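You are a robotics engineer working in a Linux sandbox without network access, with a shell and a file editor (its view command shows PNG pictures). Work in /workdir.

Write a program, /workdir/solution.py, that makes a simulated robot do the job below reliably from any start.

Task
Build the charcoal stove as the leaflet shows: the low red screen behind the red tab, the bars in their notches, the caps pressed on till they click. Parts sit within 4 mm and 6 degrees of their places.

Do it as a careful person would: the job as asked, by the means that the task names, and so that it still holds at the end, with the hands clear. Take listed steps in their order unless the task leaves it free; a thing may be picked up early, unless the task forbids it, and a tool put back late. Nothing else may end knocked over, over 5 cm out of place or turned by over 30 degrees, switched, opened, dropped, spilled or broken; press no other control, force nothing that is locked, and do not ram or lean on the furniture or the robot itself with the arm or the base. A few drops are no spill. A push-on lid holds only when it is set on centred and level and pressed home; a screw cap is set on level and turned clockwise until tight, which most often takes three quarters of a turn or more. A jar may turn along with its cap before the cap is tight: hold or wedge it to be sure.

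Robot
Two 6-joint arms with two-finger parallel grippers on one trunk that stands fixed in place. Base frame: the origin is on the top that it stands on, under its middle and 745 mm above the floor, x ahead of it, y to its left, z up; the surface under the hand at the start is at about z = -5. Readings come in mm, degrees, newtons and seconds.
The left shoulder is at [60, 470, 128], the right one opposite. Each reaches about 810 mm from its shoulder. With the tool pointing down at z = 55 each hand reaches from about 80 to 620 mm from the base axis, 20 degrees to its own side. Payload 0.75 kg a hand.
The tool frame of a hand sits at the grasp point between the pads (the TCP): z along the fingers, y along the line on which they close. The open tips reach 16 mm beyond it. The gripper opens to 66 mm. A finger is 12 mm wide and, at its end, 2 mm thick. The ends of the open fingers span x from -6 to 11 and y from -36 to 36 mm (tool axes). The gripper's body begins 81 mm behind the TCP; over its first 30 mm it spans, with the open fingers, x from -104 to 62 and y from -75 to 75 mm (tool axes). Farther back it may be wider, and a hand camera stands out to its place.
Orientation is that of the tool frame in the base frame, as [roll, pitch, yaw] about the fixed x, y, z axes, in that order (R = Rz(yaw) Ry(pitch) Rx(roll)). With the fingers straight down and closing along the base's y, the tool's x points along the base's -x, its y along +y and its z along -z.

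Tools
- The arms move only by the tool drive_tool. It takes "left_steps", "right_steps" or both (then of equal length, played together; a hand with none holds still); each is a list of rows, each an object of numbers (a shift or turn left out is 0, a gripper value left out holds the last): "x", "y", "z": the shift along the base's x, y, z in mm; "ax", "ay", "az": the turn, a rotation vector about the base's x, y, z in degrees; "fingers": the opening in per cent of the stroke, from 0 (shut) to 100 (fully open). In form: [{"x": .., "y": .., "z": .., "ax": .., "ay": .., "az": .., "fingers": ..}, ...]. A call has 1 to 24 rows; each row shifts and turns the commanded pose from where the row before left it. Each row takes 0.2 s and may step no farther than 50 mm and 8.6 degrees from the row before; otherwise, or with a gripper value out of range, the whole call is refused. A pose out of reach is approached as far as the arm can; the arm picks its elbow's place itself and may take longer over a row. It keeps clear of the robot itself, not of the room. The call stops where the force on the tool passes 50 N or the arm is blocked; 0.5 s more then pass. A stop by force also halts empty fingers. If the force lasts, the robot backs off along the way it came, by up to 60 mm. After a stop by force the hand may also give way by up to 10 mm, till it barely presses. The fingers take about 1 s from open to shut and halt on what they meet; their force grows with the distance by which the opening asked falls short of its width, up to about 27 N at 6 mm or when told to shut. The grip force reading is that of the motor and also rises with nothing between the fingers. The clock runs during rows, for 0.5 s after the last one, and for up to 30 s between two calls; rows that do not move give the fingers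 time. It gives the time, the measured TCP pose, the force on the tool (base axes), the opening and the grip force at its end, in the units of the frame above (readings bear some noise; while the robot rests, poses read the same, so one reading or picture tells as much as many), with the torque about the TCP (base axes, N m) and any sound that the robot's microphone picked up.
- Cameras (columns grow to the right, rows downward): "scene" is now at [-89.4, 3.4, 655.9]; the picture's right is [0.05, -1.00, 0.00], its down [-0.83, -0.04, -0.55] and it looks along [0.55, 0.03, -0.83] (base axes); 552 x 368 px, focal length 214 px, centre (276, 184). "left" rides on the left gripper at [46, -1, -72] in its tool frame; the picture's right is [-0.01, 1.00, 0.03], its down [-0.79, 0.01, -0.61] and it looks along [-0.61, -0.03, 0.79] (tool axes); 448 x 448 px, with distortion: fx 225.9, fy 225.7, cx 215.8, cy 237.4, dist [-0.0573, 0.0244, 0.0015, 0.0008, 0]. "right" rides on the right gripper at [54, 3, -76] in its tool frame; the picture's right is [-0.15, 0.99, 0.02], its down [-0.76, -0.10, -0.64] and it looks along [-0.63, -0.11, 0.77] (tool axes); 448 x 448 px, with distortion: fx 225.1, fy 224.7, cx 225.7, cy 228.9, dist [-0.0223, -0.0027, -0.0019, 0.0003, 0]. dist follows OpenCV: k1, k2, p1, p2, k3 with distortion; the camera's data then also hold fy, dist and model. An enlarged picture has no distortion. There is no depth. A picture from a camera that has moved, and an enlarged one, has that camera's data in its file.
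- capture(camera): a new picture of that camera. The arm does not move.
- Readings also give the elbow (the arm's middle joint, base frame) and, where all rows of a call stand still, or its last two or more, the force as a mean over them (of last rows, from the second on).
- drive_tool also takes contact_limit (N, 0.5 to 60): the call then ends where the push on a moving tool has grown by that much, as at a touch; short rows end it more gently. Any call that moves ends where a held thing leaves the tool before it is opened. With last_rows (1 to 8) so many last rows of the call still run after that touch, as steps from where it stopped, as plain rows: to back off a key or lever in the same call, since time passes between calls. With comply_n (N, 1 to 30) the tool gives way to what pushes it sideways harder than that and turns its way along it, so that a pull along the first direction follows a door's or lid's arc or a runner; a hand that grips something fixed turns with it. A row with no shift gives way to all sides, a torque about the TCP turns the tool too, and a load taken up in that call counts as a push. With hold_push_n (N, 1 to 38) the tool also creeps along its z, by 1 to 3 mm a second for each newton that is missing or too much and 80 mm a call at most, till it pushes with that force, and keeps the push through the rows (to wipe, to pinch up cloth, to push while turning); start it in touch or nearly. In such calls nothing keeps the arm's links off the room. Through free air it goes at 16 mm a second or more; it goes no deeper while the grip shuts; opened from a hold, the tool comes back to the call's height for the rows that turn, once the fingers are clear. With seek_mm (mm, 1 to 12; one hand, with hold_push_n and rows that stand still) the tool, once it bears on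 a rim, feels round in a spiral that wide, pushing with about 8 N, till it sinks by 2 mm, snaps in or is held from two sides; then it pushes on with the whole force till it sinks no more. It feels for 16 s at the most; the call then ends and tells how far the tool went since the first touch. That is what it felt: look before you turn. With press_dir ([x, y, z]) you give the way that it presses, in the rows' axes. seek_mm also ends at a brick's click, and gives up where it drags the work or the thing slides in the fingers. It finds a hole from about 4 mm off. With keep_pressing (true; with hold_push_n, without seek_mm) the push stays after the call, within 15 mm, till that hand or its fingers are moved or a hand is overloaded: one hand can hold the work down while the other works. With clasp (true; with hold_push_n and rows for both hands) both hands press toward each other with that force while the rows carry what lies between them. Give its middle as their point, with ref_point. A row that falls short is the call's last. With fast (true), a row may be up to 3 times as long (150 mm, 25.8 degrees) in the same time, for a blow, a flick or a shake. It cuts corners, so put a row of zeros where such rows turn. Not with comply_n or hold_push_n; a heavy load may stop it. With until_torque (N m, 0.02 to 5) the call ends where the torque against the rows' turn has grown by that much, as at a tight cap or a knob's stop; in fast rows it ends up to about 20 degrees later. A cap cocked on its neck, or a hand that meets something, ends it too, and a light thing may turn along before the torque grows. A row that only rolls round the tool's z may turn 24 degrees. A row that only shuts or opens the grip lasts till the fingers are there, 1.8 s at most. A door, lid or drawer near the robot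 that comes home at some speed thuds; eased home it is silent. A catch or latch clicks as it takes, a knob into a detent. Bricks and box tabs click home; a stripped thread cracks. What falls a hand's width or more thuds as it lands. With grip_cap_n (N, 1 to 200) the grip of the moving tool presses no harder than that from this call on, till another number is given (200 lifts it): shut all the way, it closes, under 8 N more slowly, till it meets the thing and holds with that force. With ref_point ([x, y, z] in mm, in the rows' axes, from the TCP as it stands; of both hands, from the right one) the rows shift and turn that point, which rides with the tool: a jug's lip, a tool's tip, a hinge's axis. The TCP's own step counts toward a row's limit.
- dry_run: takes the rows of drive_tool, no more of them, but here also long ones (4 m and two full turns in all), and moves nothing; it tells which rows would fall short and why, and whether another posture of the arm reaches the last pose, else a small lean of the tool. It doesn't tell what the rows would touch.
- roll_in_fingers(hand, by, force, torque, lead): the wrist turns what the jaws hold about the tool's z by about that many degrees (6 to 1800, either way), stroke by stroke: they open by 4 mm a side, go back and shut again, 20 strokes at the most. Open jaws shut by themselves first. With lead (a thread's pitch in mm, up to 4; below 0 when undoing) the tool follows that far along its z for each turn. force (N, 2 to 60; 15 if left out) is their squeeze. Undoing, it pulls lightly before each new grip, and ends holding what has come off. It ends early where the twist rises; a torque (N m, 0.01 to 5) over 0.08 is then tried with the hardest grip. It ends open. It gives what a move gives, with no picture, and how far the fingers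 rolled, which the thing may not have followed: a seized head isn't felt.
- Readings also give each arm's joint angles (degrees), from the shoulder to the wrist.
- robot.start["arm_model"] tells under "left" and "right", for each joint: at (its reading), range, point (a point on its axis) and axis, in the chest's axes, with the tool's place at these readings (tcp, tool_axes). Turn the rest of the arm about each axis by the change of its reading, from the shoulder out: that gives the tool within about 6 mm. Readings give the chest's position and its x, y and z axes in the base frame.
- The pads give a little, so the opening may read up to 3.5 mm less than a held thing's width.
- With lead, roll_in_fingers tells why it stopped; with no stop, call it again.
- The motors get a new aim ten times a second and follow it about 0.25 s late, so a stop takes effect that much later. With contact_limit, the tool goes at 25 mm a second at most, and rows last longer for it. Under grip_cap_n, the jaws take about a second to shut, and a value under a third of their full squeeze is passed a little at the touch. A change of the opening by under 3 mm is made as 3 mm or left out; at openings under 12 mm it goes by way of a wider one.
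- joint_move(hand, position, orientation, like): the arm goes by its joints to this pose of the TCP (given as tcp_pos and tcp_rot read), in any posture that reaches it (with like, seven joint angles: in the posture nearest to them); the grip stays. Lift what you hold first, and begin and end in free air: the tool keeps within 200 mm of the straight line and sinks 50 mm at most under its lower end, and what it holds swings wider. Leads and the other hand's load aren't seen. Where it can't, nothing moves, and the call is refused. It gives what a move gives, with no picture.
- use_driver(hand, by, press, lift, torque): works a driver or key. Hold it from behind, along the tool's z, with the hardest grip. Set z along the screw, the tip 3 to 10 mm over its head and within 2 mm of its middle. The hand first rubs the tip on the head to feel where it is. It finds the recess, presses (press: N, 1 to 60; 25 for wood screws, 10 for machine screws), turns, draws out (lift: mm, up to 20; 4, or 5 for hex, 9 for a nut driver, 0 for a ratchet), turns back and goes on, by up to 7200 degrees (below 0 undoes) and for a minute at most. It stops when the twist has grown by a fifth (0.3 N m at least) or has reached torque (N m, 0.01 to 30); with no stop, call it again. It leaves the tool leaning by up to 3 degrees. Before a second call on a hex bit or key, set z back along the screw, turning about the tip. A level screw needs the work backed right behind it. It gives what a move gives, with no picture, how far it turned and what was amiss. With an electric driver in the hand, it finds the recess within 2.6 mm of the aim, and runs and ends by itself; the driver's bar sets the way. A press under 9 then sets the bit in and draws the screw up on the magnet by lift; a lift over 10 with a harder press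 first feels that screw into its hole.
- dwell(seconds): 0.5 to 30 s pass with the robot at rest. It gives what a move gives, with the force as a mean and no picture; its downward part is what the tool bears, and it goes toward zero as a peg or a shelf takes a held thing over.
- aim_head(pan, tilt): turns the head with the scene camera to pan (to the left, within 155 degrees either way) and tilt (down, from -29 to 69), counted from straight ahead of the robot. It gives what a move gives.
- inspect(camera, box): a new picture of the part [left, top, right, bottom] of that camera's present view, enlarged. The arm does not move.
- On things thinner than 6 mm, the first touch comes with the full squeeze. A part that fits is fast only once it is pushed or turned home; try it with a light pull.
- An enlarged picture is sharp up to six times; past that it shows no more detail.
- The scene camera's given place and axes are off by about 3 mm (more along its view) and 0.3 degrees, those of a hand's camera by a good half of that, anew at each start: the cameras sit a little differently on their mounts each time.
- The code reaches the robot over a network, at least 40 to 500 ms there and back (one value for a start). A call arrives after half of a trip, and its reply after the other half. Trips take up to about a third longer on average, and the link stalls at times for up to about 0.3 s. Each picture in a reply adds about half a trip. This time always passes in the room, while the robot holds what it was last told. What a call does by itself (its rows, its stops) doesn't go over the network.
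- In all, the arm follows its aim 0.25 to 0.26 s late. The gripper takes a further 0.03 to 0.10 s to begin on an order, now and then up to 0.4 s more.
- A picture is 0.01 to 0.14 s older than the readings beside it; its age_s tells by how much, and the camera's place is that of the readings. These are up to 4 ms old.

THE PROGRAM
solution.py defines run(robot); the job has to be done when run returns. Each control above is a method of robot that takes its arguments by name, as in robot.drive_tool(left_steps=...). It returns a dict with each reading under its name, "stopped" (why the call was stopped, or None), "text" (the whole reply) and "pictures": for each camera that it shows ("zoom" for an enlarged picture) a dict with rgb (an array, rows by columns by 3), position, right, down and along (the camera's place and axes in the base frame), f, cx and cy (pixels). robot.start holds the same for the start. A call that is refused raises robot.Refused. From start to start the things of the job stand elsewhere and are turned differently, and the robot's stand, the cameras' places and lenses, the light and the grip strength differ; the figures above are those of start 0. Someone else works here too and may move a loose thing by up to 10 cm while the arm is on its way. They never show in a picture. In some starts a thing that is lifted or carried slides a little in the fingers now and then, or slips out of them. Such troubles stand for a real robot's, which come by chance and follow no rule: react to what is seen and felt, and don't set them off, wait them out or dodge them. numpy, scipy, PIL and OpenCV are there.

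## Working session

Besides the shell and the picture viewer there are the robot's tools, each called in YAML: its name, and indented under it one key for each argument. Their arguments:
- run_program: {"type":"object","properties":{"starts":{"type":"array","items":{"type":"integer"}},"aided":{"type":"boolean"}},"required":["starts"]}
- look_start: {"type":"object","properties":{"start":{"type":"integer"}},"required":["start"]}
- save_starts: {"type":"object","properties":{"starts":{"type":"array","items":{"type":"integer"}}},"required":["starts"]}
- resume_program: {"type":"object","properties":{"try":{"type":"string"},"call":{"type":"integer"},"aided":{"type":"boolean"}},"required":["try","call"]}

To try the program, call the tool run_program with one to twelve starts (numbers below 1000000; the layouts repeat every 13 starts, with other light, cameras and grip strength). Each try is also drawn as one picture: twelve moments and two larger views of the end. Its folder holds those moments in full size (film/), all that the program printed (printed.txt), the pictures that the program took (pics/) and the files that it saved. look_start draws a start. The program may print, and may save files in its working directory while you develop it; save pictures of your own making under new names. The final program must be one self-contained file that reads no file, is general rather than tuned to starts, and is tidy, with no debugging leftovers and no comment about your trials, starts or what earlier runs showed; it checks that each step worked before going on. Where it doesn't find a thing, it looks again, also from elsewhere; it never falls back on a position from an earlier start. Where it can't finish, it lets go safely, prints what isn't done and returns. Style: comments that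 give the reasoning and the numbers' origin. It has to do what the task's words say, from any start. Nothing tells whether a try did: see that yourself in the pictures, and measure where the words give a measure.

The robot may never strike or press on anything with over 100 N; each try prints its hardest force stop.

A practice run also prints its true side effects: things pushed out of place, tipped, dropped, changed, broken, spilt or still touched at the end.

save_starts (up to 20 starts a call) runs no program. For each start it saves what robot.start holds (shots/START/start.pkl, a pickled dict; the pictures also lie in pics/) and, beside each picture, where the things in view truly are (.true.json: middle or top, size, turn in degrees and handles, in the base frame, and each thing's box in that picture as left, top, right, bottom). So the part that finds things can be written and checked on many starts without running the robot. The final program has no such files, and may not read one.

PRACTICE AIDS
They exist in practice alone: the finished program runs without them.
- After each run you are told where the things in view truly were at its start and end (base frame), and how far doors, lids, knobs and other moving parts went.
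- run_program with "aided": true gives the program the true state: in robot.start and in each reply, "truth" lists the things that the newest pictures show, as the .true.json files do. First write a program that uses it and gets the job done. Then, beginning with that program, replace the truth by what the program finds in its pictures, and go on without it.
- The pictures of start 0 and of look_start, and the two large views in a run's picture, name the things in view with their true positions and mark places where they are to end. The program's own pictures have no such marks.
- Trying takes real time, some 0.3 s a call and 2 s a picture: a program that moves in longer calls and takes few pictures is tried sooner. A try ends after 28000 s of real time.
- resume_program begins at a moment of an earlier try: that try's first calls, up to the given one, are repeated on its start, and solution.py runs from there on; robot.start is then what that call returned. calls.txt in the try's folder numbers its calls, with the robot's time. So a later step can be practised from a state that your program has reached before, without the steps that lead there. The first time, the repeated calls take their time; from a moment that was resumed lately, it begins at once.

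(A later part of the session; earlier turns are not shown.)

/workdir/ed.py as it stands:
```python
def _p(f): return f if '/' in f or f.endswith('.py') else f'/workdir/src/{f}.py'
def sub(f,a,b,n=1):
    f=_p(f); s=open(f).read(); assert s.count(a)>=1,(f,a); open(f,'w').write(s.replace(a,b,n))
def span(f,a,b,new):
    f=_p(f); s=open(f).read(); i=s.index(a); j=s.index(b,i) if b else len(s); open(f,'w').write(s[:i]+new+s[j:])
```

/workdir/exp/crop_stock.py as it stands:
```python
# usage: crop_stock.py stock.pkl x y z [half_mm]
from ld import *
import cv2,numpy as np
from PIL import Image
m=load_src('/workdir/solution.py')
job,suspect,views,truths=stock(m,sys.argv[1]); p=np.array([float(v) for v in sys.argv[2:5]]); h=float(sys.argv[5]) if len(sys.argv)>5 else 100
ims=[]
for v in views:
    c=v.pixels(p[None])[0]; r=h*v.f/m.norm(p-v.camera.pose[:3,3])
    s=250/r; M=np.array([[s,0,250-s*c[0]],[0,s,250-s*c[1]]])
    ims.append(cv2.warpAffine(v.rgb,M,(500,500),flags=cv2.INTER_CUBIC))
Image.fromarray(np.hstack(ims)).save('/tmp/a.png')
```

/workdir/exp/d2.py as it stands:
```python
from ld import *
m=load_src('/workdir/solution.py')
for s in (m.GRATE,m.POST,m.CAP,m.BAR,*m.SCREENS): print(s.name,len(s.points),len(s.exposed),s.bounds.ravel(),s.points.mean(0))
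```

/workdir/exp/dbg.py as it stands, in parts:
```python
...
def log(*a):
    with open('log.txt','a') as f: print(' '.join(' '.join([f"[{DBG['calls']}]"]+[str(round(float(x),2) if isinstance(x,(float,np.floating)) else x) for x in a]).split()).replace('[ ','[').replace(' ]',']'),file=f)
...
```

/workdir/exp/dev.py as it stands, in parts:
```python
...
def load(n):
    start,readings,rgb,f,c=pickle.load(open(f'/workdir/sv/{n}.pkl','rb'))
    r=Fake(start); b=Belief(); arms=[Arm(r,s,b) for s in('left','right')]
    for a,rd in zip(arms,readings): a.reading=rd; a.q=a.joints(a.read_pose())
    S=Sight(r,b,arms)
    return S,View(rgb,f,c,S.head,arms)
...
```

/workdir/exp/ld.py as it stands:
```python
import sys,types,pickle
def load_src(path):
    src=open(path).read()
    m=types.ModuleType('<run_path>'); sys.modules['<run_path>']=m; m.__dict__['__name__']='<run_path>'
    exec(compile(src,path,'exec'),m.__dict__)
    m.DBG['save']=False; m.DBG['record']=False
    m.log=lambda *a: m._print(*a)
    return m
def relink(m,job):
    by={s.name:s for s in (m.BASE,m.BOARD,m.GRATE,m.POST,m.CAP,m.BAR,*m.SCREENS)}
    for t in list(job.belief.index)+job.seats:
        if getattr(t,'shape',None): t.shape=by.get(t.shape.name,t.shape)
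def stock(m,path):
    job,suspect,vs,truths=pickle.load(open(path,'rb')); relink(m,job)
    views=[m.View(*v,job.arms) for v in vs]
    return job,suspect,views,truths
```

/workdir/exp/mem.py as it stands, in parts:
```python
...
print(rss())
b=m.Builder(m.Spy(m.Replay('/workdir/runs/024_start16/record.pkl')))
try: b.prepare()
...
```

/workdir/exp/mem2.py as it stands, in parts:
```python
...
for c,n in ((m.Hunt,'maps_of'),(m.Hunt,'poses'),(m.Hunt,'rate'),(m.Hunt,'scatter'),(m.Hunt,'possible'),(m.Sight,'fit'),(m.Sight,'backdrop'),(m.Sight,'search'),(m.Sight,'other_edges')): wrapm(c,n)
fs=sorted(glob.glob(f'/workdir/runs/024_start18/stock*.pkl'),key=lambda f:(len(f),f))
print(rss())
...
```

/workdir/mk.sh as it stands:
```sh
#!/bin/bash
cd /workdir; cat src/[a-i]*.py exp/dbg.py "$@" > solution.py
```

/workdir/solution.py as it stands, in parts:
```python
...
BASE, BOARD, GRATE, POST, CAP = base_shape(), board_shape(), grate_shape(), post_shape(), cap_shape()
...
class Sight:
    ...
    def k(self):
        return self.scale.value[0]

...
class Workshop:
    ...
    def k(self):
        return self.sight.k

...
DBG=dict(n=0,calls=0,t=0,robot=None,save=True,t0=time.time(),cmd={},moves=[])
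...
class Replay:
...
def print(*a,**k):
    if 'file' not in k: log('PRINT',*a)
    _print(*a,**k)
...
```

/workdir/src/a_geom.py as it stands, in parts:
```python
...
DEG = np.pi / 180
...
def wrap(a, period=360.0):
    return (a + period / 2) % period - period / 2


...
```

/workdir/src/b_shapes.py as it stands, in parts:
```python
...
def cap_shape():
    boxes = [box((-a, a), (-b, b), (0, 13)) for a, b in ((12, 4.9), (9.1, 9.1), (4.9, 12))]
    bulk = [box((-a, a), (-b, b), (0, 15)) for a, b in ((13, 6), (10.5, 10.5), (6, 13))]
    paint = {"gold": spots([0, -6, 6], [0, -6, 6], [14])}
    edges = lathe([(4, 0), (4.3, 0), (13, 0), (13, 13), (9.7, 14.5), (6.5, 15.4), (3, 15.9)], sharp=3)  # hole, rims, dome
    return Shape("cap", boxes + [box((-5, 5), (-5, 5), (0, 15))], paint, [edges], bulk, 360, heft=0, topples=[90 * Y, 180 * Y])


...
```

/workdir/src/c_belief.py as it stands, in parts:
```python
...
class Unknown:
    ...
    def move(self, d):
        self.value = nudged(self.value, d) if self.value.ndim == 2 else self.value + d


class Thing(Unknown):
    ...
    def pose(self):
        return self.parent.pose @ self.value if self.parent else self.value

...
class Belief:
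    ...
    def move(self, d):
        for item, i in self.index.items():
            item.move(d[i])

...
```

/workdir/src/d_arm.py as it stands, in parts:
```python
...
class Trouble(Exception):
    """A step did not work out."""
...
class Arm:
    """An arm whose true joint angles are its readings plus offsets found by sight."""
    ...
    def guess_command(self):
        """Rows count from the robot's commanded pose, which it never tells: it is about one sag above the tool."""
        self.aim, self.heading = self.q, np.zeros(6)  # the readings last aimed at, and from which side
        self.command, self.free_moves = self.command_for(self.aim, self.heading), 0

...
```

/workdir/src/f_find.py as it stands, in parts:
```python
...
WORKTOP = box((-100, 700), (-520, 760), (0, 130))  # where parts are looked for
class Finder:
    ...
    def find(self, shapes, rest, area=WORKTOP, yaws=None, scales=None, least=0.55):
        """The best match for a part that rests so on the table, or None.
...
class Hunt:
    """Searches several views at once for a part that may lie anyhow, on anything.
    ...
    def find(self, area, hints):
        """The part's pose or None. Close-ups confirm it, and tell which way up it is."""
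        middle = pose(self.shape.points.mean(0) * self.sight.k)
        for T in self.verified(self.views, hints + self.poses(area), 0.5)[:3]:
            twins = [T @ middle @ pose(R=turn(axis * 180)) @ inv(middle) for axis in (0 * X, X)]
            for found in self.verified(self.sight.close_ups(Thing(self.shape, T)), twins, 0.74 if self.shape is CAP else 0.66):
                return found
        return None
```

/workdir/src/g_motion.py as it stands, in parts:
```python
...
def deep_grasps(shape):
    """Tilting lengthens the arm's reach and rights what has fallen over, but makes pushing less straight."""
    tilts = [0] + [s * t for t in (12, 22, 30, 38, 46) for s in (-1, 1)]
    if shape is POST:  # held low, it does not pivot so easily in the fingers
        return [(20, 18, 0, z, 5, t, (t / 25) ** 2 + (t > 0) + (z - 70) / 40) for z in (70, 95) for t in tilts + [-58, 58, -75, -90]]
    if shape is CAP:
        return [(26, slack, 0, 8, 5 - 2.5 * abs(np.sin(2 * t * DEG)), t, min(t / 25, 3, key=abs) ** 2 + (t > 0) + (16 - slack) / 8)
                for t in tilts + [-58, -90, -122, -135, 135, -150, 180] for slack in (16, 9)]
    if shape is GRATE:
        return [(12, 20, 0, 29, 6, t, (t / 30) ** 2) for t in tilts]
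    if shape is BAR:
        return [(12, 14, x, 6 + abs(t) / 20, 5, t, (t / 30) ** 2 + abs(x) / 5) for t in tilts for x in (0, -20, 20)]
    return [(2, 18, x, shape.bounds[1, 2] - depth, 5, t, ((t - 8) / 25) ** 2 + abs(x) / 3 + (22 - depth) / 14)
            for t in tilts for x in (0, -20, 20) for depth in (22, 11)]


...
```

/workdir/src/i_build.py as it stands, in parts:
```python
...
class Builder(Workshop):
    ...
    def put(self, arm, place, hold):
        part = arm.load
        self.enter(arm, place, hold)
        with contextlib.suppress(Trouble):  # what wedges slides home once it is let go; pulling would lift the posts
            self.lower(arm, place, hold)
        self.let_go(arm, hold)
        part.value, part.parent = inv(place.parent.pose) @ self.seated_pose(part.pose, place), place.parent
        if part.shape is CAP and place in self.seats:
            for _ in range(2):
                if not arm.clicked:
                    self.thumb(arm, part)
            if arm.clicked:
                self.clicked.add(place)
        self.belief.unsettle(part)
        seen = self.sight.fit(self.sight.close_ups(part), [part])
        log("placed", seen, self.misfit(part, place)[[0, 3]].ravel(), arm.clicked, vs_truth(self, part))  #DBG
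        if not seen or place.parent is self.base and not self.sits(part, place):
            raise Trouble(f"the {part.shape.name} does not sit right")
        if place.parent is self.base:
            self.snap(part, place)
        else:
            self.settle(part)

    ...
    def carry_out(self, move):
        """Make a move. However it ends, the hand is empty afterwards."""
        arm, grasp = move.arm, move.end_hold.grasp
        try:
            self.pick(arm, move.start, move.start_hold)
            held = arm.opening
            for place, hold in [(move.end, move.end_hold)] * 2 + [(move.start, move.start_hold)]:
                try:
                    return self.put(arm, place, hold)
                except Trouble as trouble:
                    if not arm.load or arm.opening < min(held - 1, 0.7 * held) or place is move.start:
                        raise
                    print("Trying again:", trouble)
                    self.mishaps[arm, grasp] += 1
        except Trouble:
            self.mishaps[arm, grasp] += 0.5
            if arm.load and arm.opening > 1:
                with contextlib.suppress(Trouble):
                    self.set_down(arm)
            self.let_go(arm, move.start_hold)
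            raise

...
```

```bash
cd /workdir && sed -i 's/middle = pose(self.shape.points.mean(0) \* self.sight.k)/middle = pose(self.shape.points[self.shape.exposed].mean(0) * self.sight.k)/' src/f_find.py && ./mk.sh && cd exp && cat > find_test.py <<'EOF'
# usage: find_test.py run:stock ...   (replays the recorded close-ups)
from ld import *
import time,glob,os
m=load_src('/workdir/solution.py'); globals().update({k:v for k,v in m.__dict__.items() if not k.startswith('__')}); print=m._print
os.makedirs('/tmp/ft',exist_ok=True); os.chdir('/tmp/ft'); m.DBG['save']=True
for s in (GRATE,POST,CAP): print(s.name,len(s.exposed),s.points[s.exposed].mean(0))
for a in sys.argv[1:]:
    run,n=a.split(':'); d=glob.glob(f'/workdir/runs/{run}')[0]
    fs=sorted(glob.glob(d+'/stock*.pkl'),key=lambda f:(len(f),f))
    job,suspect,views,truths=stock(m,f'{d}/stock{n}.pkl'); m.DBG['robot']=Replay(d+'/record.pkl',int(n))
    if suspect in job.sight.things: job.sight.things.remove(suspect)
    shape=suspect.shape if suspect else CAP
    print('==',a,shape.name); t=time.time()
    h=Hunt(job.sight,views,job.table,shape,job.backdrops); T=h.find(WORKTOP,[])
    print(h.scores, None if T is None else (T[:3,3],T[:3,2]),round(time.time()-t))
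EOF
OMP_NUM_THREADS=1 python3 find_test.py 025_start29:931 025_start29:967 025_start31:758 025_start31:1603 025_start36:883 2>&1 | awk '/fit#/{p=1} /^==/{p=0;print} p||/^(grate|post|cap|Trace|  File|[A-Z].*Error)/' | cut -c1-150
```

```text
grate 1244 [ 1.7  0.2 17.5]
post 407 [-0.1  0.  61. ]
cap 128 [ 0.  -0.   6.5]
== 025_start29:931 cap
   fit#1 cap scene+left+right q=0.85 zz=0.4 
  candidate cap [329.3 -44.7   8.1] [0.3 1.  0.1] 553 0.8477610393801753
   fit#2 cap scene+left+right q=0.83 zz=1.0 
  candidate cap [328.6 -47.1   7.7] [-0.3 -1.  -0.1] 557 0.8259153611836427
[1.2 1.2 1.1 1.  1.  1.  1.  0.9] (array([327.1, -52.4,   7.5]), array([0.3, 1. , 0.1])) 4
== 025_start29:967 cap
   fit#3 cap scene+left+right q=0.84 zz=2.1 
  candidate cap [329.5 -42.6   7.5] [0.2 1.  0.1] 504 0.842057329344598
   fit#4 cap scene+left+right q=0.82 zz=1.2 
  candidate cap [328.9 -45.7   7.3] [-0.2 -1.  -0.1] 567 0.8237728065262994
[1.2 1.2 1.  1.  1.  1.  1.  0.9] (array([330.5, -37.8,   7.8]), array([-0.2, -1. , -0.1])) 4
Traceback (most recent call last):
  File "/workdir/exp/find_test.py", line 10, in <module>
    job,suspect,views,truths=stock(m,f'{d}/stock{n}.pkl'); m.DBG['robot']=Replay(d+'/record.pkl',int(n))
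                             ~~~~~^^^^^^^^^^^^^^^^^^^^^^^
  File "/workdir/exp/ld.py", line 14, in stock
    job,suspect,vs,truths=pickle.load(open(path,'rb')); relink(m,job)
                                      ~~~~^^^^^^^^^^^
FileNotFoundError: [Errno 2] No such file or directory: '/workdir/runs/025_start31/stock758.pkl'
```

```bash
cd /workdir && sed -i 's/boxes = \[box((-a, a), (-b, b), (0, 13)) for a, b in ((12, 4.9)/boxes = [box((-a, a), (-b, b), (0.1, 13)) for a, b in ((12, 4.9)/; s/box((-5, 5), (-5, 5), (0, 15))/box((-5, 5), (-5, 5), (13, 15))/' src/b_shapes.py && ./mk.sh && cd exp && ls ../runs/025_start31/*.pkl ../runs/025_start36/*.pkl | tr '\n' ' '; cat > ft.sh <<'EOF'
OMP_NUM_THREADS=1 python3 find_test.py "$@" 2>&1 | awk '/fit#/{p=1} /^==/{p=0;print} (p&&!/fit#.*[0-9] $/)||/^(Trace|  File|[A-Z].*Error)/' | cut -c1-150
EOF
bash ft.sh 025_start29:931 025_start29:967 025_start31:755 025_start31:1603 025_start36:883
```

```text
../runs/025_start31/moves.pkl ../runs/025_start31/record.pkl ../runs/025_start31/state_prep.pkl ../runs/025_start31/stock1317.pkl ../runs/025_start31/stock1603.pkl ../runs/025_start31/stock2341.pkl ../runs/025_start31/stock3076.pkl ../runs/025_start31/stock749.pkl ../runs/025_start31/stock84.pkl ../runs/025_start36/moves.pkl ../runs/025_start36/record.pkl ../runs/025_start36/state_prep.pkl ../runs/025_start36/stock645.pkl ../runs/025_start36/stock86.pkl ../runs/025_start36/stock883.pkl ../runs/025_start36/stock945.pkl == 025_start29:931 cap
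  candidate cap [329.4 -44.9   8.3] [0.3 1.  0.1] 710 0.8557972413763815
  candidate cap [328.6 -47.    7.7] [-0.3 -1.  -0.1] 622 0.8398932315530918
[1.3 1.2 1.1 1.  1.  0.9 0.9 0.6] (array([327.1, -52.6,   7.7]), array([0.3, 1. , 0.1])) 5
== 025_start29:967 cap
  candidate cap [329.  -45.7   7.3] [-0.2 -1.  -0.1] 631 0.8343915067864898
  candidate cap [329.5 -42.4   7.5] [0.2 1.  0.1] 599 0.8673864519513937
[1.3 1.3 0.9 0.9 0.9 0.9 0.9 0.9] (array([328.1, -50.3,   6.7]), array([0.2, 1. , 0.1])) 4
Traceback (most recent call last):
  File "/workdir/exp/find_test.py", line 10, in <module>
    job,suspect,views,truths=stock(m,f'{d}/stock{n}.pkl'); m.DBG['robot']=Replay(d+'/record.pkl',int(n))
                             ~~~~~^^^^^^^^^^^^^^^^^^^^^^^
  File "/workdir/exp/ld.py", line 14, in stock
    job,suspect,vs,truths=pickle.load(open(path,'rb')); relink(m,job)
                                      ~~~~^^^^^^^^^^^
FileNotFoundError: [Errno 2] No such file or directory: '/workdir/runs/025_start31/stock755.pkl'
```

```bash
cd /workdir/exp && sed -i "s/run,n=a.split(':');/run,n,*k=a.split(':');/; s/record.pkl',int(n))/record.pkl',int((k+[n])[0]))/" find_test.py && bash ft.sh 025_start31:749:758 025_start31:1603 025_start36:883 025_start29:967; grep "^\[7[456][0-9]\]" ../runs/025_start31/log.txt | grep "candidate\|FAIL" | cut -c1-100 | head -30
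```

```text
== 025_start31:749:758 cap
  candidate cap [ 402.4 -167.2   20.4] [-1.   0.2  0.1] 742 0.8284117864468519
   fit#2 cap scene+left+right q=0.69 zz=3.9 FAIL
[1.7 1.6 1.6 1.5 1.5 1.5 1.5 1.5] (array([ 410.1, -168.8,   19.9]), array([-1. ,  0.2,  0.1])) 5
== 025_start31:1603 cap
  candidate cap [160.2 -10.2   5.7] [ 0.  0. -1.] 1265 0.9408355240382545
  candidate cap [160.2 -10.2   8.5] [-0. -0.  1.] 973 0.9327201527367117
[2.7 2.3 1.7 0.7 0.6 0.6 0.6 0.6] (array([160.2, -10.2,  13.6]), array([ 0.,  0., -1.])) 5
== 025_start36:883 cap
  candidate cap [424.8 -51.3  16.4] [-0. -0.  1.] 578 0.9324631263455455
[1.8 1.7 1.5 1.5 1.5 1.4 1.4 0.5] (array([424.9, -51.3,   8.9]), array([-0., -0.,  1.])) 4
== 025_start29:967 cap
  candidate cap [329.  -45.7   7.3] [-0.2 -1.  -0.1] 631 0.8343915067864898
  candidate cap [329.5 -42.4   7.5] [0.2 1.  0.1] 599 0.8673864519513937
[1.3 1.3 0.9 0.9 0.9 0.9 0.9 0.9] (array([328.1, -50.3,   6.7]), array([0.2, 1. , 0.1])) 4
[749] candidate cap [404.2 -167.5 20.7] [0.2 -0.1 1.] 328 0.6
[749] candidate cap [404.9 -167.6 19.6] [0. 0.3 -0.9] 327 0.54
[749] candidate cap [404.2 -169.2 21.7] [0. 0.8 -0.6] 320 0.51
[749] candidate cap [401.2 -166.1 22.6] [-0.1 -0.8 -0.5] 311 0.57
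[749] candidate cap [401.1 -166.8 23.5] [-0.5 -0.7 0.6] 332 0.51
[749] candidate cap [405.1 -167.9 19.2] [0.6 -0.5 -0.7] 315 0.59
[749] candidate cap [403.8 -167.5 21.6] [0.8 -0.5 0.3] 286 0.55
[749] candidate cap [406.9 -170. 16.2] [-0.6 0.5 0.7] 297 0.65
[752] fit#175 cap scene+left+right q=0.37 zz=2.9 FAIL
[752] fit#176 cap scene+left+right q=0.38 zz=2.5 FAIL
[755] fit#177 cap scene+left+right q=0.49 zz=12.6 FAIL
[755] fit#178 cap scene+left+right q=0.49 zz=10.3 FAIL
[758] fit#179 cap scene+left+right q=0.40 zz=3.3 FAIL
[758] fit#180 cap scene+left+right q=0.41 zz=3.5 FAIL
[758] candidate cap [403.4 -167.1 20.5] [-1. 0.2 0.1] 296 0.79
[758] candidate cap [403.5 -167.2 20.4] [1. -0.2 -0.1] 308 0.81
[758] candidate cap [404.7 -167.1 20.6] [-0. -0.5 0.9] 325 0.57
[758] candidate cap [405.4 -168.2 20.] [0.1 0.3 -1.] 329 0.6
[758] candidate cap [372. -510.1 23.5] [0.2 -0.7 0.7] 356 0.56
[758] candidate cap [371.9 -510. 24.3] [-0.2 0.6 -0.7] 385 0.6
[758] candidate cap [373.3 -511.9 20.3] [-0.7 -0.4 0.6] 417 0.57
[761] candidate cap [403.5 -167.3 20.3] [1. -0.2 -0.1] 775 0.78
[761] candidate cap [403.5 -167.4 20.3] [-1. 0.2 0.1] 740 0.79
```

```bash
cd /workdir && cat > /tmp/e5.py <<'EOF'
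from ed import *
span('g_motion','    if shape is CAP:','    if shape is GRATE:','''    if shape is CAP:  # the fingertips, 12 mm wide, end 2 mm above its underside
        bites = {t: np.clip((6.2 - 6 * abs(np.sin(t * DEG))) / abs(np.cos(t * DEG)), 2.5, 9) for t in tilts + [*wrap(np.arange(60, 301, 15))]}
        return [(26, slack, 0, 8, bite, t, min(t / 25, 3, key=abs) ** 2 + (t > 0) + (16 - slack) / 8) for t, bite in bites.items() for slack in (16, 9)]
''')
span('i_build','            for place, hold in [(move.end','        except Trouble:\n            self.mishaps[arm, grasp] += 0.5','''            for _ in range(2):
                try:
                    return self.put(arm, move.end, move.end_hold)
                except Trouble as trouble:
                    if not arm.load or arm.opening < 0.7 * held:
                        raise
                    print("Trying again:", trouble)
                    self.mishaps[arm, grasp] += 1
            self.put(arm, move.start, move.start_hold)
            raise Trouble(f"the {move.end.shape.name} had to be put back")
''')
EOF
PYTHONPATH=. python3 /tmp/e5.py; cat > exp/inject.py <<'EOF'
INJ=dict(rng=np.random.default_rng(),rows=None,quota={'cap':4,'bar':3,'grate':2},p=0.7)
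_drive,_pick=Arm.drive,Builder.pick
def _pick2(self,arm,place,hold):
    _pick(self,arm,place,hold); name=arm.load.shape.name; INJ['rows']=None
    if INJ['quota'].get(name,0)>0 and arm.load not in self.strays and INJ['rng'].random()<INJ['p']:
        INJ['quota'][name]-=1; INJ['rows']=int(5+17*INJ['rng'].random()**2)
def _drive2(self,rows):
    n=INJ['rows']
    if not self.load or n is None: return _drive(self,rows)
    if len(rows)<=n: INJ['rows']-=len(rows); return _drive(self,rows)
    INJ['rows']=None; rows=[dict(r) for r in rows[:n+2]]; rows[max(n-1,0)]['fingers']=(self.opening+8)/.66
    _drive(self,rows); log('INJECT',self.load.shape.name,n,self.load.pose[:3,3]); _drive(self,[{'fingers':0}]); self.guess_command()
    raise Trouble('injected drop')
Arm.drive,Builder.pick=_drive2,_pick2
EOF
./mk.sh exp/inject.py; cat pt.sh
```

```text
export OMP_NUM_THREADS=1 OPENBLAS_NUM_THREADS=1
cd /workdir; (python3 exp/plan_test.py 0 1 2 3 4 5 6 > /tmp/p1.txt 2>&1 &  python3 exp/plan_test.py 7 8 9 10 11 12 > /tmp/p2.txt 2>&1; wait; tail -n 14 /tmp/p1.txt /tmp/p2.txt)
```

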